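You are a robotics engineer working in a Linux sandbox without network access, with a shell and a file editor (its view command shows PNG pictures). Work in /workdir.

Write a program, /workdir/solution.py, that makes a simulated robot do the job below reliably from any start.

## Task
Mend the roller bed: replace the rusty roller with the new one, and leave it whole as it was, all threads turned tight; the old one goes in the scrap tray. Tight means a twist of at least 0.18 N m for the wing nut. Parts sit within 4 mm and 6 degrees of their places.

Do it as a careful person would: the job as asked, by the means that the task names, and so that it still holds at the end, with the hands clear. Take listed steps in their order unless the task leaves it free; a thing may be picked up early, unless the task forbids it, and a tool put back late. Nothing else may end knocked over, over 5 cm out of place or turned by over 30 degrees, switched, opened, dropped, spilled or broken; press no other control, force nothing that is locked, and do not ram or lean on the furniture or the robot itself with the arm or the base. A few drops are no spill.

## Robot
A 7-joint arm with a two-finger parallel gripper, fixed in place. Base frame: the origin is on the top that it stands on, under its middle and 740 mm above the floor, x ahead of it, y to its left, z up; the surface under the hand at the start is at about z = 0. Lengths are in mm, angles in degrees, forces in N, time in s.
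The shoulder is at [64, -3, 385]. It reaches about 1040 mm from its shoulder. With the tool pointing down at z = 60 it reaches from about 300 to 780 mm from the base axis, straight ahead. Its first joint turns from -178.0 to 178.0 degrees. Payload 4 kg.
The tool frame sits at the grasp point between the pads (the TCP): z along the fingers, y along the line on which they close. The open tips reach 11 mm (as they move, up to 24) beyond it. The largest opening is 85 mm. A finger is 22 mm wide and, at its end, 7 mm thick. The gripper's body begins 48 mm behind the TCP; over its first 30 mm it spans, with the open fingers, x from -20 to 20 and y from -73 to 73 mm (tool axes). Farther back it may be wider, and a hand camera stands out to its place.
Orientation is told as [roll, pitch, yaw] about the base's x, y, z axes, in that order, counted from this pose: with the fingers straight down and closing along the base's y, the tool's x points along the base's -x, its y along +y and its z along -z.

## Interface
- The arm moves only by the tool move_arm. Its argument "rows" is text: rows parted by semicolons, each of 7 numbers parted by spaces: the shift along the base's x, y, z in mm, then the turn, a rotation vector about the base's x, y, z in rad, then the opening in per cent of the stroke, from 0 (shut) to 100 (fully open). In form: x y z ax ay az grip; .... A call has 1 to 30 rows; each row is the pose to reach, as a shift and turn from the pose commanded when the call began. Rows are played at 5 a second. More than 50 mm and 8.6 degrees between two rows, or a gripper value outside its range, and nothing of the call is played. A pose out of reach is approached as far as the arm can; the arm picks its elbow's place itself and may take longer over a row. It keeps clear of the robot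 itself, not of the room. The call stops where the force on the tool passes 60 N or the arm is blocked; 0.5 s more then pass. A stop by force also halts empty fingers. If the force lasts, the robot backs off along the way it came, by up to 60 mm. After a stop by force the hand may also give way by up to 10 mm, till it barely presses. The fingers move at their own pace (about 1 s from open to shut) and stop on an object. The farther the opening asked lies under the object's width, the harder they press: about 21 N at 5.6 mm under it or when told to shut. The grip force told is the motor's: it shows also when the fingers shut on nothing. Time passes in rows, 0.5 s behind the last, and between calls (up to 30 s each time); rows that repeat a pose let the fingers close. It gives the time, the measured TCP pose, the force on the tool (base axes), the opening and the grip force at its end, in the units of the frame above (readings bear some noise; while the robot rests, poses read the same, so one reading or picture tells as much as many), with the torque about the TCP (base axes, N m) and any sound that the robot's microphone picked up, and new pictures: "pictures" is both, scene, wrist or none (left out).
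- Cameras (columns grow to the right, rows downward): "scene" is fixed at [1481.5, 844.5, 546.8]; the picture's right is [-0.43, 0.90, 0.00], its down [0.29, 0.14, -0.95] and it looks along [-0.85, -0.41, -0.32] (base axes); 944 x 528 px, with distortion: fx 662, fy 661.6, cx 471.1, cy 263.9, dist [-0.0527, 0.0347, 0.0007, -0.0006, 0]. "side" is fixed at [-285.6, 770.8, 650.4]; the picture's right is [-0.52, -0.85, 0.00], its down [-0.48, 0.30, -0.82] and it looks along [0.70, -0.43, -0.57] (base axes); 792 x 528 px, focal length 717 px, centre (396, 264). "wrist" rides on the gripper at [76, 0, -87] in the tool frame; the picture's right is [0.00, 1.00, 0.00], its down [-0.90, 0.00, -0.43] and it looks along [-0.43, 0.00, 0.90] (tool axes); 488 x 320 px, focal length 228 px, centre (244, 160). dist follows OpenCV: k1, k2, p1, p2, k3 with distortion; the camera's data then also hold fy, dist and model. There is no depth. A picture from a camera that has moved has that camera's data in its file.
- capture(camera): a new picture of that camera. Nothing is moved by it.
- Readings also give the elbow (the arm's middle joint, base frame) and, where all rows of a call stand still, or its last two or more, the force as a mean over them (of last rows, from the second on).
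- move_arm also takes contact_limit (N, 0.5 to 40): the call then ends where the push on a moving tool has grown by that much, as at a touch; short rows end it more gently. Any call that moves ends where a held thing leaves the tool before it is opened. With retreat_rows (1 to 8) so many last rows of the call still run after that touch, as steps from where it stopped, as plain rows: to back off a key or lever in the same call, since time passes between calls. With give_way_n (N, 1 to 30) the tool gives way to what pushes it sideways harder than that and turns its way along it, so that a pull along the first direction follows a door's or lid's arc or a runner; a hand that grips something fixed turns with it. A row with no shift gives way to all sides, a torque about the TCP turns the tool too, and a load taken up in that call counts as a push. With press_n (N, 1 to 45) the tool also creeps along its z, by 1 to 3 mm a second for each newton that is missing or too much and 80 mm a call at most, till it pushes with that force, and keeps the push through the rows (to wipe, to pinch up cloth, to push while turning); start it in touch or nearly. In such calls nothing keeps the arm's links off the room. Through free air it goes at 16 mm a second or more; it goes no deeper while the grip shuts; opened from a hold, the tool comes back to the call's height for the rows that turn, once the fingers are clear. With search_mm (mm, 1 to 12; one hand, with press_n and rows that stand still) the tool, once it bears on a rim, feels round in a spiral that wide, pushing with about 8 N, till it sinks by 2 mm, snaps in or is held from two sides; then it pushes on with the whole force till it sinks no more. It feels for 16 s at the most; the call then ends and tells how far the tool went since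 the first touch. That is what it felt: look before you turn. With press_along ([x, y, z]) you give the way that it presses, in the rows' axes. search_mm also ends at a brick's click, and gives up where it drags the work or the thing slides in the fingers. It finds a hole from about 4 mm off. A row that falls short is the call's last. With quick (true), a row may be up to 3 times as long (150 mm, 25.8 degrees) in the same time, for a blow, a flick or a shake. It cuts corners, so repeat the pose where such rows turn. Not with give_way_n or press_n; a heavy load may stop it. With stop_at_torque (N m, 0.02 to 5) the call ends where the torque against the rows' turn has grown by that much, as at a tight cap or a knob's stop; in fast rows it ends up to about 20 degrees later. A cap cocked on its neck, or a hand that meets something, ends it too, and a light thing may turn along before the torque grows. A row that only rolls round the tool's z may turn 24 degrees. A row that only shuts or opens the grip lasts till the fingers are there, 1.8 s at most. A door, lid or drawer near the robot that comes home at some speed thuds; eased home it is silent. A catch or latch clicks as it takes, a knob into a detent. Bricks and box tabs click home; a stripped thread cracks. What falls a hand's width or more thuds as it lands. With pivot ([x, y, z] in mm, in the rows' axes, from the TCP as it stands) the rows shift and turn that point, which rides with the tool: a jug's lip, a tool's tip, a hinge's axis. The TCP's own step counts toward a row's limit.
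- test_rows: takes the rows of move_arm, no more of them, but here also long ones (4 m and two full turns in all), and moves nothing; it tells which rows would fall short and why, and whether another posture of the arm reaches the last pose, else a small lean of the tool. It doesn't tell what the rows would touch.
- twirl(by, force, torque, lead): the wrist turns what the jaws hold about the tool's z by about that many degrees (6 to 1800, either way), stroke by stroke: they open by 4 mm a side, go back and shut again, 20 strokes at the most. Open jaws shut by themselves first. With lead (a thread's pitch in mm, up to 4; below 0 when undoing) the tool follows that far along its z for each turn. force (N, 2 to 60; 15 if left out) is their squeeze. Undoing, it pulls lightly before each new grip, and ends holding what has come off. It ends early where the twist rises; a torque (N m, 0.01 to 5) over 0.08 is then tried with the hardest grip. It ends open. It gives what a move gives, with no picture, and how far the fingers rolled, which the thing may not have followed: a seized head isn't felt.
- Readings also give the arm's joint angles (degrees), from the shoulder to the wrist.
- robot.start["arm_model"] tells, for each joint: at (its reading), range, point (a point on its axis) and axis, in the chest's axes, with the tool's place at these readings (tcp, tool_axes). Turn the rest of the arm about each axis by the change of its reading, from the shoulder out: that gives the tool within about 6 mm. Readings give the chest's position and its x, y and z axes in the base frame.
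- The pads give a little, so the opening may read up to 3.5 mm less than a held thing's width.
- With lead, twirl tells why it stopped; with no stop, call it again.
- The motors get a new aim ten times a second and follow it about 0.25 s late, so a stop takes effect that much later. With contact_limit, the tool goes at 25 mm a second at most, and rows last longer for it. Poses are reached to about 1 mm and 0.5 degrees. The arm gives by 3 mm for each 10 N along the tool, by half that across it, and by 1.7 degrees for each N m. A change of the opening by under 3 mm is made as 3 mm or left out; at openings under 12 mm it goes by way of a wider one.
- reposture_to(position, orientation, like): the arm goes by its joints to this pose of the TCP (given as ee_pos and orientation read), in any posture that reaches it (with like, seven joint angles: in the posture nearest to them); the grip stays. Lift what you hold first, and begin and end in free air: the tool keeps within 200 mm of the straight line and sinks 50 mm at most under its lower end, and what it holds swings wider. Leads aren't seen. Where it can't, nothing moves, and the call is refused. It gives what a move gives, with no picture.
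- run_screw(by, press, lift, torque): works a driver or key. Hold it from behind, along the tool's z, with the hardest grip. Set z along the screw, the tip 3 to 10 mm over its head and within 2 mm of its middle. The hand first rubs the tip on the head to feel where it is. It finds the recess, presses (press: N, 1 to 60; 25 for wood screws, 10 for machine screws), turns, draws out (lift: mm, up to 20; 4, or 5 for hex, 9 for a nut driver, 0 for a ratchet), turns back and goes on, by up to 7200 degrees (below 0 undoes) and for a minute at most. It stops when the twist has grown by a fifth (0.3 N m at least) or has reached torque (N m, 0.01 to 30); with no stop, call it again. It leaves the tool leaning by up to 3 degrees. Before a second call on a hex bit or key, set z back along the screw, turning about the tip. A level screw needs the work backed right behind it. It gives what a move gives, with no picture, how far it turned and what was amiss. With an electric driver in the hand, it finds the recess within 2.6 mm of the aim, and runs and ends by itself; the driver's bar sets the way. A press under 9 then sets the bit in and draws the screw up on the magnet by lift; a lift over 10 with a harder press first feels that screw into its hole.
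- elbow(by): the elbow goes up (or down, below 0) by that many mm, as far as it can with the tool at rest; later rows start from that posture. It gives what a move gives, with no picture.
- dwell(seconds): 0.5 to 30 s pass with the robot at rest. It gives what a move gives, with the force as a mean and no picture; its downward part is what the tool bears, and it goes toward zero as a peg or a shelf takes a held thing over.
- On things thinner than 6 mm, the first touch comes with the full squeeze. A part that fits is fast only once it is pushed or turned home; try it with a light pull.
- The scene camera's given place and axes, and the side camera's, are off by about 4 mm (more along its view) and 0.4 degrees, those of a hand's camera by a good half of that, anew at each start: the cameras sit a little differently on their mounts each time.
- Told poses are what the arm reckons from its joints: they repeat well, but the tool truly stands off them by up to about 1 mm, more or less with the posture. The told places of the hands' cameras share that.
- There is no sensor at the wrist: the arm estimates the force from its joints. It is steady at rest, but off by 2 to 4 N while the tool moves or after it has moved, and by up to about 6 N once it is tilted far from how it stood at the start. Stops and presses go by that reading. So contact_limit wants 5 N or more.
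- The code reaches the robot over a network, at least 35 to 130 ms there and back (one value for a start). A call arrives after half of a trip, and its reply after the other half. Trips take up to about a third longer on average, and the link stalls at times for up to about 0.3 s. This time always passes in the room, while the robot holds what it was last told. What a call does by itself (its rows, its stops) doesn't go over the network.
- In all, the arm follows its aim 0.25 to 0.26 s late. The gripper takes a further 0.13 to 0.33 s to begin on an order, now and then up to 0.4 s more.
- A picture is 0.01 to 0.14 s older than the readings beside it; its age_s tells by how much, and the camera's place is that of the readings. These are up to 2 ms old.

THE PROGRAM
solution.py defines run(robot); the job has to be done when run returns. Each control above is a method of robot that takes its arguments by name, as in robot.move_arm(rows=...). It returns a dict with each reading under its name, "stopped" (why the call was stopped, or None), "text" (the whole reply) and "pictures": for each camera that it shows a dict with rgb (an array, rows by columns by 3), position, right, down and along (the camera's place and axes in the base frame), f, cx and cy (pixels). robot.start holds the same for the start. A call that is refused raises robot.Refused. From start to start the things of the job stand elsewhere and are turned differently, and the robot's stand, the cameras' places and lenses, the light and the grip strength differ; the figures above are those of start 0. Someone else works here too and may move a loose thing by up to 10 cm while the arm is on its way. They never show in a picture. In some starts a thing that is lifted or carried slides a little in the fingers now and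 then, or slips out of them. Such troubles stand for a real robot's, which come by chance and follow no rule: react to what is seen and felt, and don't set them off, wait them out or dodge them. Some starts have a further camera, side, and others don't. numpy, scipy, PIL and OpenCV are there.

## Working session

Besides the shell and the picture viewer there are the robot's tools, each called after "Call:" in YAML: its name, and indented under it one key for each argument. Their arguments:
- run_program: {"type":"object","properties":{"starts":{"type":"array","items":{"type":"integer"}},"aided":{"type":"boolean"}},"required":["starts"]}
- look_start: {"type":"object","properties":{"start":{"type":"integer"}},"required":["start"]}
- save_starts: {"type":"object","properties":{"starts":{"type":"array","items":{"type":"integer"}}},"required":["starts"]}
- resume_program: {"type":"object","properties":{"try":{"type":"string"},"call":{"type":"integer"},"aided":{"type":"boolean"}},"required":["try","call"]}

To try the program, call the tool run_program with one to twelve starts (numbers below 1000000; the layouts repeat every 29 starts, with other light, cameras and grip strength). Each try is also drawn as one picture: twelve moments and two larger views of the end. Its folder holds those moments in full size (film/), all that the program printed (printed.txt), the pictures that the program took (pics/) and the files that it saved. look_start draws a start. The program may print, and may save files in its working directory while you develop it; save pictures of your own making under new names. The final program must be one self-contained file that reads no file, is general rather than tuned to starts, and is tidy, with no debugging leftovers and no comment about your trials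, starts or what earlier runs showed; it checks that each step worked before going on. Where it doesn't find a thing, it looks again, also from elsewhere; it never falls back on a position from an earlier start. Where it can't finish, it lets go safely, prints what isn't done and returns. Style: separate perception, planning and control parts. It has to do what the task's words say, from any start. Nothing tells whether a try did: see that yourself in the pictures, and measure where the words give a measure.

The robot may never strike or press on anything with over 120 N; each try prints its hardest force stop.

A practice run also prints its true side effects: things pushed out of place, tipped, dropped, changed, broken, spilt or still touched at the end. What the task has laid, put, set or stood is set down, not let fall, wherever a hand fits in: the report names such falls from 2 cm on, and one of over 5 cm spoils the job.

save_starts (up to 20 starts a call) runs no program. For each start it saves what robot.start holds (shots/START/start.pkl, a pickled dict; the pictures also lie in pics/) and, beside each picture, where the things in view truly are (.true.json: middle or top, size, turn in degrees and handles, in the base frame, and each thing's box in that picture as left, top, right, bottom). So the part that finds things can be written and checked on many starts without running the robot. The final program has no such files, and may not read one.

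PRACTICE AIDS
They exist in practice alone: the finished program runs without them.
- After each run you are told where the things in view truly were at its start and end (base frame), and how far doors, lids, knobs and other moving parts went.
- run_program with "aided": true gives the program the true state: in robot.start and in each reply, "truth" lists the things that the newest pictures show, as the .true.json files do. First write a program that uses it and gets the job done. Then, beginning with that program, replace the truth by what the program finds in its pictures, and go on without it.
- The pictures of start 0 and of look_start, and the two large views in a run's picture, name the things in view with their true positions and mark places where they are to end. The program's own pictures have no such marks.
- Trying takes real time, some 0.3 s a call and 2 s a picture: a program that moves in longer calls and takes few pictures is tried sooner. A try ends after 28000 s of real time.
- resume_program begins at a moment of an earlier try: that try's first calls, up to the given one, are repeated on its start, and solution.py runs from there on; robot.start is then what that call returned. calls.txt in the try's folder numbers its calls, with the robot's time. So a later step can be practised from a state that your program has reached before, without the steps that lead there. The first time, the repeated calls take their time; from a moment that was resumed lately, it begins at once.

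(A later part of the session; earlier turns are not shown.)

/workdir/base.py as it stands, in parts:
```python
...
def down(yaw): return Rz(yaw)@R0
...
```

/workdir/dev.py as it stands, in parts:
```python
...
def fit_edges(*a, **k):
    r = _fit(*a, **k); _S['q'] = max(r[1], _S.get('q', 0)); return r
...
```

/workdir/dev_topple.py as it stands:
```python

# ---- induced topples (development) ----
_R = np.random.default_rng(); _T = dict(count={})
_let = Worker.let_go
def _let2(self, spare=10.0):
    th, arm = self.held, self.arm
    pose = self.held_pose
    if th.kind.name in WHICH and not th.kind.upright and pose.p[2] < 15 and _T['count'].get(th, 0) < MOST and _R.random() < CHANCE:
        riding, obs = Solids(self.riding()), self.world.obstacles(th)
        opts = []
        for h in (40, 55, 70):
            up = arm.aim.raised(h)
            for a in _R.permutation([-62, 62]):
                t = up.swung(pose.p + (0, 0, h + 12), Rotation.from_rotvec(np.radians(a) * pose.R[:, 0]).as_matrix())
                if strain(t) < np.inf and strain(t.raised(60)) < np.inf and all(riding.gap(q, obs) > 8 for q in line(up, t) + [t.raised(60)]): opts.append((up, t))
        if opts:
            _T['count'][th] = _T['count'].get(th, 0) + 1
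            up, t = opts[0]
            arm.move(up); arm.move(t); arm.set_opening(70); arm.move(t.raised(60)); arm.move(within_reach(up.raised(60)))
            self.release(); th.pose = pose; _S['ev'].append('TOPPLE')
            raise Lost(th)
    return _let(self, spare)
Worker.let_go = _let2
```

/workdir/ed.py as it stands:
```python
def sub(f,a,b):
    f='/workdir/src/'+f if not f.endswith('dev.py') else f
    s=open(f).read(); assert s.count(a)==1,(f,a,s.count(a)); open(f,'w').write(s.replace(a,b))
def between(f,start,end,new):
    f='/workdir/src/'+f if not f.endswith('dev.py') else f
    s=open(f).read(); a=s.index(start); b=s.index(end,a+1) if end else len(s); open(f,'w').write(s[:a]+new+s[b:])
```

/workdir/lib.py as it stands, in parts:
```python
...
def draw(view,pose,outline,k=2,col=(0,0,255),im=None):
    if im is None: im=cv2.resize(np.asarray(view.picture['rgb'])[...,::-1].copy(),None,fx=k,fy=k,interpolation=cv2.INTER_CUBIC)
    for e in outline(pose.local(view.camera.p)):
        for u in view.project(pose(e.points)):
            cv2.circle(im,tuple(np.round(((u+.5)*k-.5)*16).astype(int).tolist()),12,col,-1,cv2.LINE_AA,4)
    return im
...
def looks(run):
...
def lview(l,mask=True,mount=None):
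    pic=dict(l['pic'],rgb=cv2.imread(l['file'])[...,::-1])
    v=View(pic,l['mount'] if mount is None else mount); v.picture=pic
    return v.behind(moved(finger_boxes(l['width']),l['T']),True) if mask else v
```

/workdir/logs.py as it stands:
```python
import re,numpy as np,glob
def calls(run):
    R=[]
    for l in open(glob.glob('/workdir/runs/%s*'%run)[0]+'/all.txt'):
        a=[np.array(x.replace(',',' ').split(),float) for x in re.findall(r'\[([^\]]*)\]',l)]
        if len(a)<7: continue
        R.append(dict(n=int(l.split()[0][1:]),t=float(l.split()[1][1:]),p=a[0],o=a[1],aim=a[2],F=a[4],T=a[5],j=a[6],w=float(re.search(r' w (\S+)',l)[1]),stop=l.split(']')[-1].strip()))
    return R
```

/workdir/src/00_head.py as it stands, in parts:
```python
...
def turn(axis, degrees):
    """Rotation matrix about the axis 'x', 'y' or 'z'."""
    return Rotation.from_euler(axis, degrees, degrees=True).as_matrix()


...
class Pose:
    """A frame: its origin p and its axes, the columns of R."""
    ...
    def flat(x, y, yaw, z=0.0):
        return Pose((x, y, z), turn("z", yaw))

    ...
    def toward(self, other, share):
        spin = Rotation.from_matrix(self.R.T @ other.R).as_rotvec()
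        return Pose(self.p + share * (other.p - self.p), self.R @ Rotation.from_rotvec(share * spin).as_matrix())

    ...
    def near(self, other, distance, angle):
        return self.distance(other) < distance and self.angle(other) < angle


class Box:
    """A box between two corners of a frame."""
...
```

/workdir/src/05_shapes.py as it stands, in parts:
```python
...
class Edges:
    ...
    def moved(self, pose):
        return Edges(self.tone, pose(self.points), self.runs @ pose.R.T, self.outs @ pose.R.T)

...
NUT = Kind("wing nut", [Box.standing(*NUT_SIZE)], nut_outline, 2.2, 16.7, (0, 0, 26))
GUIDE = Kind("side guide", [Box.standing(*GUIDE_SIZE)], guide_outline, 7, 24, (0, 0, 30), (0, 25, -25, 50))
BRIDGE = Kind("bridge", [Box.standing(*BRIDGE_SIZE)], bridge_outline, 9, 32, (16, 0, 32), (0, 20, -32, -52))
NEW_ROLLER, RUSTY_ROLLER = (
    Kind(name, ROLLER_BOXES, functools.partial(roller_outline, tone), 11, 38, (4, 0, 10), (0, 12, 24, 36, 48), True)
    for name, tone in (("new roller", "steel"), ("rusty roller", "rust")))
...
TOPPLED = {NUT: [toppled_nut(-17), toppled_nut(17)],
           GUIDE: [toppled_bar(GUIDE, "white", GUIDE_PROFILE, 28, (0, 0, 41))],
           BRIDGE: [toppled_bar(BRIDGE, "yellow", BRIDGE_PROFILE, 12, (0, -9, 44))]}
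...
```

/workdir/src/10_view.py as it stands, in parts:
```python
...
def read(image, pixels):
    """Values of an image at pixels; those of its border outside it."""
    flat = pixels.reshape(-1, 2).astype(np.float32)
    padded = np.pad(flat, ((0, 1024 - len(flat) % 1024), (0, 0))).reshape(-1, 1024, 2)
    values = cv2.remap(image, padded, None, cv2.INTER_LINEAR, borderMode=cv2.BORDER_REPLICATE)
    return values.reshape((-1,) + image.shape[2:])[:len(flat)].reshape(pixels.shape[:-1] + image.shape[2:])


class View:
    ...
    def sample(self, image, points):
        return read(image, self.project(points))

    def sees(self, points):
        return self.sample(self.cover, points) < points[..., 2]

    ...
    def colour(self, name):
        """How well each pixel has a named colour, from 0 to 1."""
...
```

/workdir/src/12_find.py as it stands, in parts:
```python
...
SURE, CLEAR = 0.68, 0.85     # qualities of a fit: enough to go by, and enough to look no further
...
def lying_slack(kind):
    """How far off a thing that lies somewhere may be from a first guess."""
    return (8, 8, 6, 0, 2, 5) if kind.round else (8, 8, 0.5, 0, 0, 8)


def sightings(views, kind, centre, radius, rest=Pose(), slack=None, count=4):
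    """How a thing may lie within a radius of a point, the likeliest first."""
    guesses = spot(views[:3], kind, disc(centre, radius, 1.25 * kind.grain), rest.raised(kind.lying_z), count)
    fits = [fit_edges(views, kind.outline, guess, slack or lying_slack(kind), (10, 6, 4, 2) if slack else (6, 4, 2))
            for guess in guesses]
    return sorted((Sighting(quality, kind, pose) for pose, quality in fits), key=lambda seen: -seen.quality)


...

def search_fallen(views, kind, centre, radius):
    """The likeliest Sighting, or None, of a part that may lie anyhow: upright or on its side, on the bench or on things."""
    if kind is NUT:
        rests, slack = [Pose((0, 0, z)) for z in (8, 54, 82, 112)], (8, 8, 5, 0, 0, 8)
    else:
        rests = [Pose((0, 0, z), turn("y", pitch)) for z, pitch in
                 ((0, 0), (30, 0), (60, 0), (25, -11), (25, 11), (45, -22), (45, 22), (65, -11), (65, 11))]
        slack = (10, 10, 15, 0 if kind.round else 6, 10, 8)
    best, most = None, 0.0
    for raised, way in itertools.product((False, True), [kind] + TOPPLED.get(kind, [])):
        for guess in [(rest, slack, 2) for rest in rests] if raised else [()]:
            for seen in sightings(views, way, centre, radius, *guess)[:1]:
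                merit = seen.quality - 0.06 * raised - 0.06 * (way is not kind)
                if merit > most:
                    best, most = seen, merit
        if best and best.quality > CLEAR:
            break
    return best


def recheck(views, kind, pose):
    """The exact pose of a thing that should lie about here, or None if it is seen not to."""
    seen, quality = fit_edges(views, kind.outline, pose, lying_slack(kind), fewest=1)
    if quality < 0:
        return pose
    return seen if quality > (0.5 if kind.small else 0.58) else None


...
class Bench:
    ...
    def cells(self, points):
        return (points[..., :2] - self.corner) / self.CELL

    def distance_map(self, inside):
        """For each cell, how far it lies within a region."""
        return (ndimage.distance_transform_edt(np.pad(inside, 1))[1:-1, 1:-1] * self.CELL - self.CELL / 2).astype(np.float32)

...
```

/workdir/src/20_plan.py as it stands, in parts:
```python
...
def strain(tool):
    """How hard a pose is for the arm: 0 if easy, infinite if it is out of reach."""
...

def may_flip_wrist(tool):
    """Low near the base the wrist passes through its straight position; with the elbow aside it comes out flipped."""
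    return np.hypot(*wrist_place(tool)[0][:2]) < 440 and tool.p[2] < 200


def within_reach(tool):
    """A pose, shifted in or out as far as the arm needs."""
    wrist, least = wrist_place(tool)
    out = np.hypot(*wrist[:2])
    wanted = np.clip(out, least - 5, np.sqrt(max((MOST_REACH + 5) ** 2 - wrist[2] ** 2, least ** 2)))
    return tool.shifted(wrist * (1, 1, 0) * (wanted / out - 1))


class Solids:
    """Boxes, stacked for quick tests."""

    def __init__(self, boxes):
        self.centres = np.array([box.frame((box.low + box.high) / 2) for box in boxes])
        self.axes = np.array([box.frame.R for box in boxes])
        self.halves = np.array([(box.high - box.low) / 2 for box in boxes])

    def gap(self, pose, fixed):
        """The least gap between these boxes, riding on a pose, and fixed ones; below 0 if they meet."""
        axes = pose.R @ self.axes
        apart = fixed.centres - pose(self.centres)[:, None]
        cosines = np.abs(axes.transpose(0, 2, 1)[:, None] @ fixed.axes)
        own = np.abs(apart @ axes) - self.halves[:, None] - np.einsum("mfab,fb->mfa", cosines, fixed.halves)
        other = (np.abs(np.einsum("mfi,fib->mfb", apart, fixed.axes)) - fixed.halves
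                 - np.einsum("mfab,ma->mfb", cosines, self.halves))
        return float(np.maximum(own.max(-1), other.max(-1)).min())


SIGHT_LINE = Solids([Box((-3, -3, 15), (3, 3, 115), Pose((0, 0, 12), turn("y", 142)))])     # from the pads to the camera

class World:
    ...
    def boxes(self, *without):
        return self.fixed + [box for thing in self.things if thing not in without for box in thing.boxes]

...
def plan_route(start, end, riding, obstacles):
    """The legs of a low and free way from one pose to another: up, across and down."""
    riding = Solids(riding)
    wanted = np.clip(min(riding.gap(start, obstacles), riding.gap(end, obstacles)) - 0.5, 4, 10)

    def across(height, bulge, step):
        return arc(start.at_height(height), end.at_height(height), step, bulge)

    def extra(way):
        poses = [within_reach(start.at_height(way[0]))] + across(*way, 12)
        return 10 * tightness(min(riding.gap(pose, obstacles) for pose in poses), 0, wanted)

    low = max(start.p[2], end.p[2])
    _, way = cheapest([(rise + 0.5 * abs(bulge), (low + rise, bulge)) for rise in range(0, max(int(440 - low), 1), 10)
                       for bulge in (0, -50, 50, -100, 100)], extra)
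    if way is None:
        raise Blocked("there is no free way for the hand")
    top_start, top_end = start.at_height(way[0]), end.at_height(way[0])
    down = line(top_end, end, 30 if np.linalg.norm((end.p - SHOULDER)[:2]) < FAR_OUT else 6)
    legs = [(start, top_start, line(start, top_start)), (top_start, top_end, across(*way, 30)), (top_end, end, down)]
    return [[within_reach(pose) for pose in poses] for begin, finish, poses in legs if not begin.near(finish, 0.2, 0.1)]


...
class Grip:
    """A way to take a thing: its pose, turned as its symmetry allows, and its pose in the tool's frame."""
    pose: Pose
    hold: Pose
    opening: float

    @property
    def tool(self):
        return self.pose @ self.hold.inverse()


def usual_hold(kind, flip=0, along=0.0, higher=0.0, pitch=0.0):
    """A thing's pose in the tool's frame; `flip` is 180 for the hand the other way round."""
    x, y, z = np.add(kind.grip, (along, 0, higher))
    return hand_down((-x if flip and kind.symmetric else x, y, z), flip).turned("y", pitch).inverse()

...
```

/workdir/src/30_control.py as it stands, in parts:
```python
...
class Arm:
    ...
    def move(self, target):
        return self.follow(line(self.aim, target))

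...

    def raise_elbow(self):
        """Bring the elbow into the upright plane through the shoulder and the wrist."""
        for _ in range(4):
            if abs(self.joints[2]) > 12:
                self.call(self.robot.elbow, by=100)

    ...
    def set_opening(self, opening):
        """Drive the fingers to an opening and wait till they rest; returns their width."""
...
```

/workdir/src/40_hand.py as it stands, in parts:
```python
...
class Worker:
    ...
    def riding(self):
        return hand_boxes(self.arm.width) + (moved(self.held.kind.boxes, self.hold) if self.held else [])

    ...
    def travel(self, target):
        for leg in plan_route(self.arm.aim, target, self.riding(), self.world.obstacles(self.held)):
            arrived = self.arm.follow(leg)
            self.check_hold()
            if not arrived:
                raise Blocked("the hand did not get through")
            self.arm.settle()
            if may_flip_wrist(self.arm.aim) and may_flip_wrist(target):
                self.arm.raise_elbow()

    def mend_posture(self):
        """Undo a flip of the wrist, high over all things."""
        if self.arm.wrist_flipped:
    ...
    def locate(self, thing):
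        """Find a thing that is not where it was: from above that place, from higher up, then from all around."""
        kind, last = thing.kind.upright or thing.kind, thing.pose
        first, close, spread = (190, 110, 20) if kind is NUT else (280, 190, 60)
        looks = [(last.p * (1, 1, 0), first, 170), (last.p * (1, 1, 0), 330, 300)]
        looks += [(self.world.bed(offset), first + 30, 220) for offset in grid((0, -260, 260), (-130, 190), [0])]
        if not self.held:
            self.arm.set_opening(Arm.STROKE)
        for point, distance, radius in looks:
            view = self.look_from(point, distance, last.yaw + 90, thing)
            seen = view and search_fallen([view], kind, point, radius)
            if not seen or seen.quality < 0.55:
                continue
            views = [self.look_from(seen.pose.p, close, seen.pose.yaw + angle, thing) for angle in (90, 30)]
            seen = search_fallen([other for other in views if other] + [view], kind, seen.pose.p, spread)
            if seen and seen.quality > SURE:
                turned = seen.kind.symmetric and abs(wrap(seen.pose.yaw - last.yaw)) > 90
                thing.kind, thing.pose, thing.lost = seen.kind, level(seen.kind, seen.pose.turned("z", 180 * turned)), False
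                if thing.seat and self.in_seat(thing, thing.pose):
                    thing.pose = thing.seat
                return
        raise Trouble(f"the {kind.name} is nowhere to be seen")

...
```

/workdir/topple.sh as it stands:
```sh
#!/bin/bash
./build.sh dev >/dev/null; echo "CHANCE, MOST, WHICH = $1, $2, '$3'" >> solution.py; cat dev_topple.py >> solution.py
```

```bash
cd /workdir && grep "^#32[89] \|^#33[0-2] " runs/029_start16/all.txt | cut -c1-250; grep -c "arm was blocked" runs/02[4-9]*/all.txt | grep -v ":0"; awk '/> locate side/{c++} c>=1' runs/029_start18/log.txt | cut -c1-170 | head -24; ls runs/029_start16/film
```

```text
#328 t561.4 [571.1 199.1  29.5][180.    0.  -45.1] aim [571.3 199.1  29.6][-180.     0.1  -45. ] F [-1.0, 1.8, -1.9] T [-0.32, -0.14, 0.0] w 24.1 [ 38.  64.  31.  85. -42.  44. -35.] 
#329 t562.6 [570.8 199.2 100. ][180.    0.  -45.1] aim [571.3 199.1  29.6][-180.     0.1  -45. ] F [3.5, 1.1, -3.1] T [-0.07, 0.5, 0.07] w 24.1 [ 40.  56.  34.  86. -38.  50. -38.] 
#330 t566.0 [566.  183.   99.5][-118.4   -2.3  -45.1] aim [571.3 199.1  99.6][-180.     0.1  -45. ] F [1.4, 1.8, -2.8] T [0.02, 0.01, 0.17] w 24.1 [-47.  99. -64. 126.  -3. -40.  13.] stopped in row 9: the arm was blocked (upper arm on somethin
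#331 t567.5 [566.5 182.3  99.7][-118.5   -2.4  -45.4] aim [566.  183.   99.5][-118.4   -2.3  -45.1] F [1.7, 1.9, 0.7] T [-0.16, 0.18, 0.13] w 70.3 [-47.  99. -64. 126.  -3. -41.  13.] 
#332 t568.5 [558.  188.6 151. ][-118.2    0.3  -45.2] aim [566.  183.   99.5][-118.4   -2.3  -45.1] F [2.0, 0.4, -0.4] T [0.08, 0.06, 0.31] w 70.3 [-46.  92. -68. 130.  -9. -41.   9.] 
runs/024_start9/all.txt:1
runs/029_start16/all.txt:1
> locate side guide #229
  = TOPPLED [457.7  -5.8   0.1][   0.     0.  -134.5] ERR [-0.3 -0.8  0.1] yaw -0.5 tilt 90
> stand_up side guide #246
  > take side guide #246
    still_there #250 True q1.00 [457.9  -5.9   0.1][   0.     0.  -134.4] ERR [-0.1 -0.9  0.1] yaw -0.4 tilt 90
    still_there #253 True q1.00 [457.9  -5.9   0. ][   0.     0.  -134.4] ERR [-0.1 -0.9  0. ] yaw -0.4 tilt 90
    inspect #255 False q0.00 [-0.  -0.4 41.4][  -0.2   -0.2 -180. ] ERR [-1.3  0.2  0. ] yaw -0.5 tilt 90
    > lift  #255
      inspect #257 False q0.00 [-0.  -0.4 41.4][  -0.2   -0.2 -180. ] ERR [-0.5 -0.6 -0.2] yaw -0.4 tilt 90
  #261 t471 [562.7 -95.2  99.1] F [-1.2, -1.4, -2.9] Tz 0.01 w 28.1 stopped in row 2: the force on the tool changed by as much as was asked; the commanded pose now lies o
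  > locate side guide #264
    =  [ 555.7 -109.7   65.7][  0.5  -0.1 147.9] ERR [-0.2 -0.6 -0.3] yaw -0.1 tilt 0
> remove side guide #273
  > take side guide #273
    still_there #277 True q0.99 [ 555.4 -109.4   65.8][  0.5  -0.1 148. ] ERR [-0.5 -0.3 -0.2] yaw -0.0 tilt 0
    still_there #280 True q0.97 [ 555.6 -109.8   65.6][  0.5  -0.1 148. ] ERR [-0.4 -0.7 -0.4] yaw -0.0 tilt 0
    inspect #282 True q0.98 [ 0.8  0.7 30.5][   0.3    0.3 -180. ] ERR [-0.6 -1.  -0.5] yaw -0.1 tilt 0
    > lift  #282
      inspect #284 True q0.98 [ 0.6  1.  30.1][   0.1    0.3 -180. ] ERR [-0.6 -0.5  0.1] yaw -0.1 tilt 0
  > park  #284
    inspect #287 True q1.00 [ 0.3  0.8 30.1][   0.3    0.3 -179.9] ERR [ 0.4 -1.2 -0.1] yaw -0.5 tilt 1
    #289 t515 [433.9  23.9  30.1] F [0.2, -1.7, 0.6] Tz -0.11 w 24.0 stopped in row 2: the force on the tool changed by as much as was asked; the commanded pose now lies 
    inspect #290 True q1.00 [ 0.1  0.8 30. ][  -0.4    0.3 -180. ] ERR [ 0.5 -0.9  0.2] yaw -0.6 tilt 0
    > let_go  #290
00_0s.png
01_49s.png
02_87s.png
03_112s.png
04_161s.png
05_224s.png
06_312s.png
07_428s.png
08_591s.png
09_695s.png
10_824s.png
11_963s.png
```

```bash
cd /workdir && grep -B1 "arm was blocked" runs/024_start9/all.txt | cut -c1-290; python3 - <<'E'
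from logs import *
import glob
for d in sorted(glob.glob('runs/02[689]_*')):
    R=calls(d.split('/')[1]); 
    z=np.array([385+420*np.cos(np.radians(r['j'][1])) for r in R]); k=z.argmin()
    print(d[5:],'min elbow z %.0f'%z[k],R[k]['n'],R[k]['p'],R[k]['j'])
E
```

```text
#320 t666.2 [941.1  32.7 206.7][-146.6   -3.9  -74.8] aim [861.4  51.5 207.1][-150.6   -3.8  -54.9] F [-2.3, -1.6, -3.6] T [0.08, 0.11, -0.1] w 37.6 [ -0.  73.  -4.  26.  -2.  48. -72.] 
#321 t668.1 [930.8  32.5  60.3][-148.4   -3.5  -74.6] aim [940.7  32.6 207. ][-146.7   -4.   -74.7] F [-0.4, 0.8, -3.2] T [-0.08, 0.27, -0.05] w 37.6 [ -1.  83.  -4.  29.  -3.  37. -71.] stopped in row 4: the arm was blocked; the commanded pose is
026_start0 min elbow z 429 191 [517.3 528.2  26.1] [ 39.  84. -45.  34.  47.  71.  48.]
026_start1 min elbow z 392 255 [458.4 722.3  37. ] [ 49.  89. -52.  27.  49.  52.  44.]
026_start10 min elbow z 582 16 [725.6 -52.1 171.6] [ -8.  62. -10.  47.   9.  72.  66.]
026_start6 min elbow z 429 255 [430.  699.9  37.4] [ 60.  84. -30.  30.  45.  57.  43.]
026_start7 min elbow z 378 294 [ 739.2 -225.8   37.6] [ -1.  91.  86.  37.  92. -84. -96.]
026_start8 min elbow z 436 258 [389.4 702.5  32.6] [ 60.  83. -21.  28.  22.  59.  32.]
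028_start10 min elbow z 422 269 [ 803.3 -296.4   39.7] [ -10.   85.   43.   27.  -38.   58. -109.]
028_start11 min elbow z 414 257 [595.2 705.2  44.4] [57. 86.  9. 25. -2. 36. 60.]
028_start12 min elbow z 465 261 [786.8  91.6  32.2] [ 13.  79.  22.  36. -24.  62. -90.]
028_start13 min elbow z 422 260 [ 567.8 -707.3   43.3] [-53.  85.   5.  25.  -6.  39. -52.]
028_start14 min elbow z 400 263 [494.1 738.7  41.3] [ 45.  88. -51.  36.  58.  37.  87.]
028_start15 min elbow z 458 267 [410.6 640.4  32.6] [ 58.  80. -19.  34.  25.  63.  47.]
028_start7 min elbow z 465 280 [ 739.3 -225.6   37. ] [-22.  79. -14.  35.  16.  64.  58.]
028_start8 min elbow z 429 279 [388.3 702.8  32.8] [ 69.  84.  26.  25. -29.  63.  44.]
029_start16 min elbow z 319 330 [566.  183.   99.5] [-47.  99. -64. 126.  -3. -40.  13.]
029_start17 min elbow z 363 223 [474.9 309.5  89.2] [110.  93.  61. 123.   4. -16. -16.]
029_start18 min elbow z 407 263 [576.3 -73.2 101. ] [ 26.  87.  45.  43.  -1.  96. -36.]
```

```bash
cd /workdir && cat > t21.py <<'E'
from lib import *
np.set_printoptions(precision=2,suppress=True,linewidth=200)
def share(views,kind,pose):
    groups=kind.outline(np.array([0,0,1e5])); pts=pose(np.concatenate([e.points-3*e.outs for e in groups]))
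    s=np.concatenate([v.sample(v.colour(groups[0].tone),pts)[v.sees(pts)] for v in views])
    return s.mean() if len(s)>10 else np.nan
out={}
for d in sorted(glob.glob('runs/02[4689]_*')):
    L=looks(d[5:]); 
    for n,l in L.items():
        if l['held']: continue
        v=None
        for t in l['truth'] or []:
            k={'side guide':GUIDE,'gauge bridge':BRIDGE,'rusty roller':RUSTY_ROLLER}.get(t['name'])
            if k and 0<t['centre'][2]<25 and (t['tilt']<5 or k.round) and np.linalg.norm(np.array(t['centre'])-l['T'].p)<260:
                v=v or lview(l)
                p=Pose.flat(*t['centre'][:2],t['yaw']+(0 if k is GUIDE else 90),t['centre'][2] if k.round else 0)
                s=share([v],k,p)
                if s==s: out.setdefault(k.name,[]).append((s,d[5:],n))
for k,v in out.items():
    v.sort(); print(k,len(v),np.percentile([x[0] for x in v],[0,2,10,50]),[(round(a,2),b,c) for a,b,c in v[:4]])
L=looks('029_start16'); ims=[]
for n,p in ((350,Pose((226.2,218,12.2),turn('z',44.9)@turn('x',9))),(464,Pose.flat(553.4,-129,44.9,52.7)),(491,Pose.flat(654,15.4,-45.6,25.6))):
    m=max(k for k in L if k<=n+1); v=lview(L[m]); k=GUIDE if n==491 else TOPPLED[GUIDE][0]
    print(m,share([v],k,p)); ims.append(draw(v,p,k.outline,1))
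cv2.imwrite('v/a.png',np.hstack(ims))
E
python3 t21.py
```

```text
bridge 94 [0.27 0.49 0.92 1.  ] [(np.float32(0.27), '024_start0', 349), (np.float32(0.28), '024_start0', 328), (np.float32(0.52), '026_start0', 329), (np.float32(0.63), '026_start0', 308)]
rusty roller 66 [0.36 0.36 0.36 0.77] [(np.float32(0.36), '026_start7', 406), (np.float32(0.36), '026_start7', 494), (np.float32(0.36), '026_start7', 362), (np.float32(0.36), '026_start7', 428)]
side guide 126 [0.46 0.57 0.67 0.96] [(np.float32(0.46), '029_start18', 358), (np.float32(0.49), '028_start14', 309), (np.float32(0.55), '026_start7', 384), (np.float32(0.6), '026_start7', 450)]
351 0.0
465 0.55357987
492 0.040626936
```

View /workdir/v/a.png

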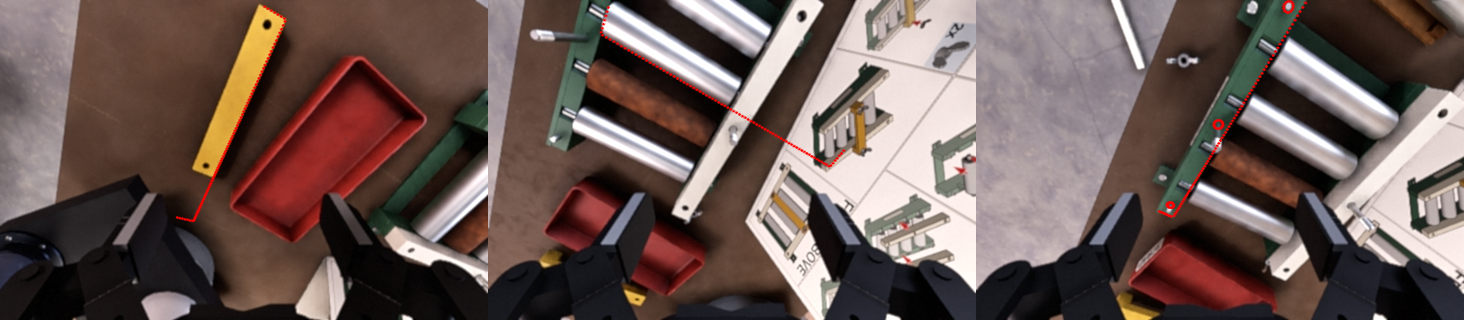

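```bash
cd /workdir && python3 - <<'E'
from ed import *
between('12_find.py','def search_fallen(','def recheck(','''def has_its_colour(views, seen):
    """Whether a sighting has the colour of its kind. Steel has none of its own."""
    groups = seen.kind.outline(np.array([0.0, 0.0, 1e5]))
    if groups[0].tone not in ("white", "yellow", "rust"):
        return True
    points = seen.pose(np.concatenate([edges.points - 3 * edges.outs for edges in groups]))
    shares = np.concatenate([view.sample(view.colour(groups[0].tone), points)[view.sees(points)] for view in views])
    return shares.sum() >= 0.2 * len(shares)


def search_fallen(views, kind, centre, radius, others):
    """The likeliest Sighting, or None, of a part that may lie anyhow: upright or on its side, on the bench or on `others`."""
    if kind is NUT:
        rests, slack = [Pose((0, 0, z)) for z in (8, 54, 82, 112)], (8, 8, 5, 0, 0, 8)
    else:
        rests = [Pose((0, 0, z), turn("y", pitch)) for z, pitch in
                 ((0, 0), (30, 0), (60, 0), (25, -11), (25, 11), (45, -22), (45, 22), (65, -11), (65, 11))]
        slack = (10, 10, 15, 0 if kind.round else 6, 10, 8)
    best, most = None, 0.0
    for raised, way in itertools.product((False, True), [kind] + TOPPLED.get(kind, [])):
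        for guess in [(rest, slack, 2) for rest in rests] if raised else [()]:
            for seen in sightings(views, way, centre, radius, *guess):
                merit = seen.quality - 0.06 * raised - 0.06 * (way is not kind)
                if merit > most and has_its_colour(views, seen) and others.hold(seen.pose(way.core)).mean() < 0.15:
                    best, most = seen, merit
        if best and best.quality > CLEAR:
            break
    if best and not kind.round and best.pose.p[2] < 4 and best.pose.tilt < 8:
        level_pose = Pose.flat(*best.pose.p[:2], best.pose.yaw)
        best.pose = fit_edges(views, best.kind.outline, level_pose, lying_slack(kind))[0]
    return best


''')
sub('05_shapes.py','''    @property
    def small(self):''','''    @property
    def core(self):
        """Points well inside its main body."""
        box = self.boxes[0]
        margin = np.minimum(6, (box.high - box.low) / 2)
        return Box(box.low + margin, box.high - margin, box.frame).points(9)

    @property
    def small(self):''')
# Solids moves to the geometry
s=open('src/20_plan.py').read()
a=s.index('class Solids:'); b=s.index('SIGHT_LINE =')
solids=s[a:b]; s=s[:a]+s[b:]; open('src/20_plan.py','w').write(s)
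solids=solids.replace('''    def gap(self''','''    def hold(self, points):
        """Which of the points lie within these boxes."""
        local = np.einsum("pfi,fia->pfa", points[:, None] - self.centres, self.axes)
        return (np.abs(local) < self.halves).all(-1).any(-1)

    def gap(self''')
open('src/00_head.py','a').write('\n\n'+solids.rstrip()+'\n')
sub('40_hand.py','''search_fallen([view], kind, point, radius)''','''search_fallen([view], kind, point, radius, others)''')
sub('40_hand.py','''kind, seen.pose.p, spread)''','''kind, seen.pose.p, spread, others)''')
sub('40_hand.py','''        kind, last = thing.kind.upright or thing.kind, thing.pose
''','''        kind, last, others = thing.kind.upright or thing.kind, thing.pose, Solids(self.world.boxes(thing))
''')
sub('40_hand.py','''            if may_flip_wrist(self.arm.aim) and may_flip_wrist(target):
                self.arm.raise_elbow()
''','''            if may_flip_wrist(self.arm.aim) and may_flip_wrist(target):
                self.arm.raise_elbow(12)
            elif leans(self.arm.aim):
                self.arm.raise_elbow(35)
''')
sub('30_control.py','''    def raise_elbow(self):
        """Bring the elbow into the upright plane through the shoulder and the wrist."""
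        for _ in range(4):
            if abs(self.joints[2]) > 12:''','''    def raise_elbow(self, within):
        """Bring the elbow within some degrees of the upright plane through the shoulder and the wrist."""
        for _ in range(4):
            if abs(self.joints[2]) > within:''')
sub('20_plan.py','''def may_flip_wrist(tool):''','''def leans(tool):
    """Whether the hand leans so far that the arm, left to itself, would drop its elbow."""
    return tool.tilt < 160


def may_flip_wrist(tool):''')
sub('20_plan.py','''    return [[within_reach(pose) for pose in poses] for begin, finish, poses in legs if not begin.near(finish, 0.2, 0.1)]
''','''    legs = [[within_reach(pose) for pose in poses] for begin, finish, poses in legs if not begin.near(finish, 0.2, 0.1)]
    if min(start.tilt, end.tilt) < 135:
        legs = [leg[i:i + 4] for leg in legs for i in range(0, len(leg), 4)]
    return legs
''')
sub('20_plan.py','''"""The legs of a low and free way from one pose to another: up, across and down."""''','''"""The legs of a low and free way from one pose to another: up, across and down; short ones if the hand leans far."""''')
s=open('dev_topple.py').read()
s=s.replace("arm.move(up); arm.move(t); arm.set_opening(70); arm.move(t.raised(60)); arm.move(within_reach(up.raised(60)))",
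"""arm.move(up)
            for k in (.25, .5, .75, 1): arm.move(up.toward(t, k)); arm.raise_elbow(35)
            low = min(b.points()[:, 2].min() for b in moved(self.riding(), t)); t = t.raised(4 - low) if riding.gap(t.raised(4 - low), obs) > 2 else t
            arm.move(t); arm.set_opening(th.kind.width + 25); arm.move(t.raised(70)); arm.move(within_reach(up.raised(60)))""")
s=s.replace("if strain(t) < np.inf and","if read(self.world.bench.distance_map(self.world.bench.top), self.world.bench.cells(pose.p - 80 * (t.R[:, 2] * (1, 1, 0)) * -1)) > 40 and strain(t) < np.inf and")
open('dev_topple.py','w').write(s)
E
tail -5 src/00_head.py; head -8 src/05_shapes.py; ./topple.sh 1 1 "side guide bridge wing nut"
```

```text
        cosines = np.abs(axes.transpose(0, 2, 1)[:, None] @ fixed.axes)
        own = np.abs(apart @ axes) - self.halves[:, None] - np.einsum("mfab,fb->mfa", cosines, fixed.halves)
        other = (np.abs(np.einsum("mfi,fib->mfb", apart, fixed.axes)) - fixed.halves
                 - np.einsum("mfab,ma->mfb", cosines, self.halves))
        return float(np.maximum(own.max(-1), other.max(-1)).min())


# ======================================================================================
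# The shapes of the things. The bed's frame has x along the guides, its origin on the
# bench. A part's frame has x along it; its origin is under its middle, a roller's in it.
# ======================================================================================

RAIL_Y, RAIL_TOP, PIN_X, PIN_TOP = 95.0, 54.0, 132.5, 70.0
```

Call:
run_program:
  starts: [19,20,21]
  aided: true

```text
start 19: the program ran to its end; ended at 778 s after 522 calls; force stops 0; side effects: pressed on tall left with the arm or base; picture: runs/030_start19/film.png
truly, at the start (base frame, mm): roller middle [259.0, 655.0, 47.0], turned -135.0 degrees; roller middle [214.0, 609.0, 47.0], turned -135.0 degrees; new roller middle [370.0, 737.0, 27.0], turned -135.0 degrees; roller middle [123.0, 519.0, 47.0], turned -135.0 degrees; side guide middle [124.0, 654.0, 68.0], turned -135.0 degrees; side guide middle [258.0, 520.0, 68.0], turned -135.0 degrees; gauge bridge middle [191.0, 587.0, 97.0], turned -135.0 degrees; wing nut middle [124.0, 654.0, 123.0], turned -135.0 degrees; wing nut middle [258.0, 520.0, 123.0], turned -135.0 degrees; rusty roller middle [168.0, 564.0, 47.0], turned -135.0 degrees; bed scrap top [28.0, 312.0, 4.0], turned -105.0 degrees; scrap tray middle [28.0, 312.0, 20.0], turned -105.0 degrees
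truly, at the end (base frame, mm): roller middle [259.0, 655.0, 47.0], turned -135.0 degrees; roller middle [214.0, 609.0, 47.0], turned -135.0 degrees; new roller middle [370.0, 737.0, 27.0], turned -135.0 degrees; roller middle [123.0, 519.0, 47.0], turned -135.0 degrees; side guide middle [124.0, 654.0, 68.0], turned -135.0 degrees; side guide middle [258.0, 520.0, 68.0], turned -135.0 degrees; gauge bridge middle [191.0, 587.0, 97.0], turned -135.0 degrees; wing nut middle [124.0, 654.0, 123.0], turned -135.0 degrees; wing nut middle [237.0, 224.0, 8.0], turned 136.0 degrees; rusty roller middle [168.0, 564.0, 47.0], turned -135.0 degrees; bed scrap top [28.0, 312.0, 4.0], turned -105.0 degrees; leaflet middle [471.0, 404.0, 133.0], turned -121.0 degrees; scrap tray middle [28.0, 312.0, 20.0], turned -105.0 degrees
Stopped: the hand did not get through. Not done: take off a wing nut; take off a wing nut; take off the bridge; take off a side guide; take off a side guide; lay the rusty roller in the scrap tray; fit the new roller; put back a side guide; put back a side guide; put back the bridge; turn a wing nut on and tight; turn a wing nut on and tight.
TOPPLE; back #115; locate wing nut #116; stand_up wing nut #129; back #147; stand_up wing nut #176; back #202; stand_up wing nut #219; back #244; stand_up wing nut #263; back #285; stand_up wing nut #304; back #330; stand_up wing nut #350; back #375; stand_up wing nut #391; back #413; stand_up wing nut #430; back #456; stand_up wing nut #475; back #501; back #520 calls 523 t 777.7

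start 20: the program ran to its end; ended at 980 s after 553 calls; force stops 0; side effects: none; picture: runs/030_start20/film.png
truly, at the start (base frame, mm): roller middle [236.0, 335.0, 47.0], turned 45.0 degrees; roller middle [281.0, 380.0, 47.0], turned 45.0 degrees; new roller middle [197.0, 253.0, 22.0], turned 54.0 degrees; roller middle [372.0, 471.0, 47.0], turned 45.0 degrees; side guide middle [371.0, 336.0, 68.0], turned 45.0 degrees; side guide middle [237.0, 470.0, 68.0], turned 45.0 degrees; gauge bridge middle [304.0, 403.0, 97.0], turned 45.0 degrees; wing nut middle [371.0, 336.0, 123.0], turned 45.0 degrees; wing nut middle [237.0, 470.0, 123.0], turned 45.0 degrees; rusty roller middle [327.0, 426.0, 47.0], turned 45.0 degrees; bed scrap top [488.0, 729.0, 4.0], turned 63.0 degrees; leaflet middle [66.0, 647.0, 133.0], turned 50.0 degrees
truly, at the end (base frame, mm): roller middle [236.0, 335.0, 47.0], turned 45.0 degrees; roller middle [281.0, 380.0, 47.0], turned 45.0 degrees; new roller middle [327.0, 426.0, 47.0], turned 45.0 degrees; roller middle [372.0, 471.0, 47.0], turned 45.0 degrees; side guide middle [371.0, 336.0, 68.0], turned 45.0 degrees; side guide middle [238.0, 471.0, 68.0], turned 45.0 degrees; gauge bridge middle [304.0, 404.0, 97.0], turned 45.0 degrees; wing nut middle [371.0, 336.0, 123.0], turned 71.0 degrees; wing nut middle [237.0, 470.0, 123.0], turned 106.0 degrees; rusty roller middle [492.0, 734.0, 23.0], turned 64.0 degrees; bed scrap top [488.0, 729.0, 4.0], turned 63.0 degrees; leaflet middle [66.0, 647.0, 133.0], turned 50.0 degrees; scrap tray middle [488.0, 729.0, 20.0], turned 63.0 degrees
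The roller bed is mended.
back #263; locate rusty roller #264; back #321; locate side guide #322; back #551 calls 554 t 980.3

start 21: the program ran to its end; ended at 736 s after 261 calls; force stops 0; side effects: none; picture: runs/030_start21/film.png
truly, at the start (base frame, mm): roller middle [655.0, -117.0, 47.0], turned 135.0 degrees; roller middle [610.0, -72.0, 47.0], turned 135.0 degrees; new roller middle [661.0, -235.0, 19.0], turned -39.0 degrees; roller middle [519.0, 19.0, 47.0], turned 135.0 degrees; side guide middle [654.0, 18.0, 68.0], turned 135.0 degrees; side guide middle [520.0, -116.0, 68.0], turned 135.0 degrees; gauge bridge middle [587.0, -49.0, 97.0], turned 135.0 degrees; wing nut middle [654.0, 18.0, 123.0], turned 135.0 degrees; wing nut middle [520.0, -116.0, 123.0], turned 135.0 degrees; rusty roller middle [564.0, -27.0, 47.0], turned 135.0 degrees; bed scrap top [418.0, 149.0, 4.0], turned 143.0 degrees; scrap tray middle [418.0, 149.0, 20.0], turned 143.0 degrees
truly, at the end (base frame, mm): roller middle [655.0, -117.0, 47.0], turned 135.0 degrees; roller middle [610.0, -72.0, 47.0], turned 135.0 degrees; new roller middle [661.0, -235.0, 19.0], turned -39.0 degrees; roller middle [519.0, 19.0, 47.0], turned 135.0 degrees; side guide middle [654.0, 18.0, 68.0], turned 135.0 degrees; side guide middle [520.0, -116.0, 68.0], turned 135.0 degrees; gauge bridge middle [587.0, -49.0, 97.0], turned 135.0 degrees; wing nut middle [692.0, 59.0, 7.0], turned -149.0 degrees; wing nut middle [520.0, -116.0, 123.0], turned 135.0 degrees; rusty roller middle [564.0, -27.0, 47.0], turned 135.0 degrees; bed scrap top [418.0, 149.0, 4.0], turned 143.0 degrees; scrap tray middle [418.0, 149.0, 20.0], turned 143.0 degrees
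Stopped: the wing nut is not where it should be. Not done: take off a wing nut; take off a wing nut; take off the bridge; take off a side guide; take off a side guide; lay the rusty roller in the scrap tray; fit the new roller; put back a side guide; put back a side guide; put back the bridge; turn a wing nut on and tight; turn a wing nut on and tight.
TOPPLE; back #111; locate wing nut #112; stand_up wing nut #120; draw_free wing nut #120; back #124; locate wing nut #125; stand_up wing nut #134; draw_free wing nut #134; back #138; locate wing nut #139; stand_up wing nut #148; draw_free wing nut #148; back #152; locate wing nut #153; stand_up wing nut #162; draw_free wing nut #162; back #166; locate wing nut #167; stand_up wing nut #175; draw_free wing nut #175; back #182; locate wing nut #183; stand_up wing nut #199; draw_free wing nut #199; back #203; locate wing nut #204; stand_up wing nut #212; draw_free wing nut #212; back #216; locate wing nut #217; stand_up wing nut #233; draw_free wing nut #233; back #237; locate wing nut #238; stand_up wing nut #254; draw_free wing nut #254; back #258; back #259 calls 262 t 736.1
```

```bash
cd /workdir; awk '/> locate wing/{c++} c>=1' runs/030_start19/log.txt | grep -v "^ *! \|back_off" | cut -c1-330 | head -16; grep "^#14[0-9] " runs/030_start19/all.txt | cut -c1-50,95-250; echo; awk '/> locate wing/{c++} c>=1' runs/030_start21/log.txt | grep -v "^ *! \|back_off" | cut -c1-170 | head -30
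```

```text
> locate wing nut #116
  = TOPPLED [223.3 224.5   0.3][  0.    0.  160.4] ERR [ 1.  -0.8  0.3] yaw -0.6 tilt 90
> stand_up wing nut #129
  > take wing nut #129
    still_there #133 True q0.66 [223.4 225.3   0.4][  0.    0.  161.1] ERR [1.1 0.1 0.4] yaw 0.1 tilt 90
    still_there #136 True q0.60 [223.5 224.8   0.3][  0.    0.  161.1] ERR [ 1.1 -0.4  0.3] yaw 0.1 tilt 90
    inspect #138 False q0.00 [-4.1 -0.3 23.5][ 0.1  0.  -0.2] ERR [ 0.1 -0.4  0.3] yaw 1.1 tilt 88
    > lift  #138
      inspect #140 False q0.00 [-4.1 -0.3 23.5][ 0.1  0.  -0.2] ERR [ 0.5 -0.3  0. ] yaw 1.1 tilt 88
  #147 t273 [223.7 222.5  74.5] F [-1.0, -1.5, 2.4] Tz -0.07 w 38.7 stopped in row 4: the arm was blocked (upper arm on something outside); the commanded pose is now the measured 
> park  #148
  inspect #171 False q0.00 [-4.1 -0.3 23.5][ 0.1  0.  -0.2] ERR [-0.1  0.2  0.3] yaw 0.2 tilt 88
  #173 t306 [242.6 229.8  23.8] F [0.5, 0.0, 3.4] Tz 0.06 w 38.7 stopped in row 2: the force on the tool changed by as much as was asked; the commanded pose now lies on the ro 
  inspect #174 False q0.00 [-4.1 -0.3 23.5][ 0.1  0.  -0.2] ERR [-0.2  0.3  0.3] yaw 0.2 tilt 89
  > let_go  #174
> stand_up wing nut #176
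#140 t257.8 [220.1 226.5  58.5][179.9   0.  161.3]F [1.4, 0.7, 1.0] T [-0.06, 0.21, 0.02] w 38.7 [ 58.  45.   5. 139.  43.  -5.  63.] 
#141 t259.0 [219.9 226.9  73.6][179.9   0.  161.3]F [0.6, 0.0, 0.1] T [0.04, 0.09, -0.09] w 38.7 [ 55.  42.   1. 139.  44.  -1.  63.] 
#142 t261.0 [221.5 225.1  73.2][179.9 -17.4 151.6]F [-0.4, -0.1, 0.6] T [0.08, -0.07, 0.08] w 38.7 [ 14.  51. -31. 133.  44.  11.  72.] 
#143 t265.2 [221.4 224.9  73.3][179.9 -17.2 151.6]F [0.7, 0.1, 1.3] T [-0.02, 0.11, 0.01] w 38.7 [ 30.  46.  -9. 134. -48.  12. 163.] 
#144 t266.6 [223.6 224.1  73. ][179.4 -34.6 142.5]F [-1.1, 0.0, 1.5] T [-0.2, -0.19, -0.1] w 38.7 [  4.  56. -22. 129. -35.  20. 157.] 
#145 t267.9 [222.7 222.9  73.5][179.8 -34.1 142.3]F [0.2, 0.2, 1.4] T [-0.2, 0.01, -0.07] w 38.7 [  8.  54. -17. 130. -44.  22. 166.] 
#146 t269.1 [222.8 222.9  73.5][179.8 -34.1 142.3]F [-0.1, 0.0, 1.4] T [-0.19, -0.04, -0.01] w 38.7 [ 13.  53. -11. 130. -52.  26. 174.] 
#147 t273.3 [223.7 222.5  74.5][179.5 -48.  135.5]F [-1.0, -1.5, 2.4] T [-0.11, -0.23, -0.07] w 38.7 [ -2.  62. -16. 126. -47.  33. 174.] stopped in row 4: the arm was blocked (upper arm on somethin
#148 t275.7 [223.1 222.3 119.2][179.5 -47.9 135.5]F [-0.7, -1.2, -0.4] T [0.17, -0.11, -0.19] w 38.7 [ -5.  55. -20. 128. -40.  35. 164.] 
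#149 t276.9 [224.2 222.1 179.6][179.5 -47.8 135.5]F [-0.8, -0.9, 0.8] T [0.02, -0.04, -0.22] w 38.7 [ -9.  46. -26. 128. -34.  41. 152.] 

> locate wing nut #112
  = TOPPLED [695.7  53.3  -0.1][  0.    0.  -51.3] ERR [ 1.3 -2.7  0.9] yaw 7.7 tilt 118
> stand_up wing nut #120
  > take wing nut #120
    > draw_free wing nut #120
      still_there #124 False q0.45 [695.7  53.3  -0.1][  0.    0.  -51.3] ERR [ 1.3 -2.7  0.9] yaw 7.7 tilt 118
> locate wing nut #125
  = TOPPLED [695.7  53.3  -0. ][  0.    0.  -54.1] ERR [ 1.4 -2.6  1. ] yaw 4.9 tilt 118
> stand_up wing nut #134
  > take wing nut #134
    > draw_free wing nut #134
      still_there #138 False q0.39 [695.7  53.3  -0. ][  0.    0.  -54.1] ERR [ 1.4 -2.6  1. ] yaw 4.9 tilt 118
> locate wing nut #139
  = TOPPLED [695.6  53.2   0. ][  0.    0.  -53.4] ERR [ 1.3 -2.7  1. ] yaw 5.6 tilt 118
> stand_up wing nut #148
  > take wing nut #148
    > draw_free wing nut #148
      still_there #152 False q0.41 [695.6  53.2   0. ][  0.    0.  -53.4] ERR [ 1.3 -2.7  1. ] yaw 5.6 tilt 118
> locate wing nut #153
  = TOPPLED [695.5  53.6   0. ][  0.    0.  -55.4] ERR [ 1.3 -2.3  1. ] yaw 3.6 tilt 118
> stand_up wing nut #162
  > take wing nut #162
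    > draw_free wing nut #162
      still_there #166 False q0.46 [695.5  53.6   0. ][  0.    0.  -55.4] ERR [ 1.3 -2.3  1. ] yaw 3.6 tilt 118
> locate wing nut #167
  = TOPPLED [695.6  53.1  -0. ][  0.   0. -51.] ERR [ 1.2 -2.9  1. ] yaw 8.0 tilt 118
> stand_up wing nut #175
  > take wing nut #175
    > draw_free wing nut #175
      still_there #179 True q0.50 [696.5  52.2  -0. ][  0.    0.  -41.7] ERR [ 1.6 -4.2  1. ] yaw 17.3 tilt 118
```

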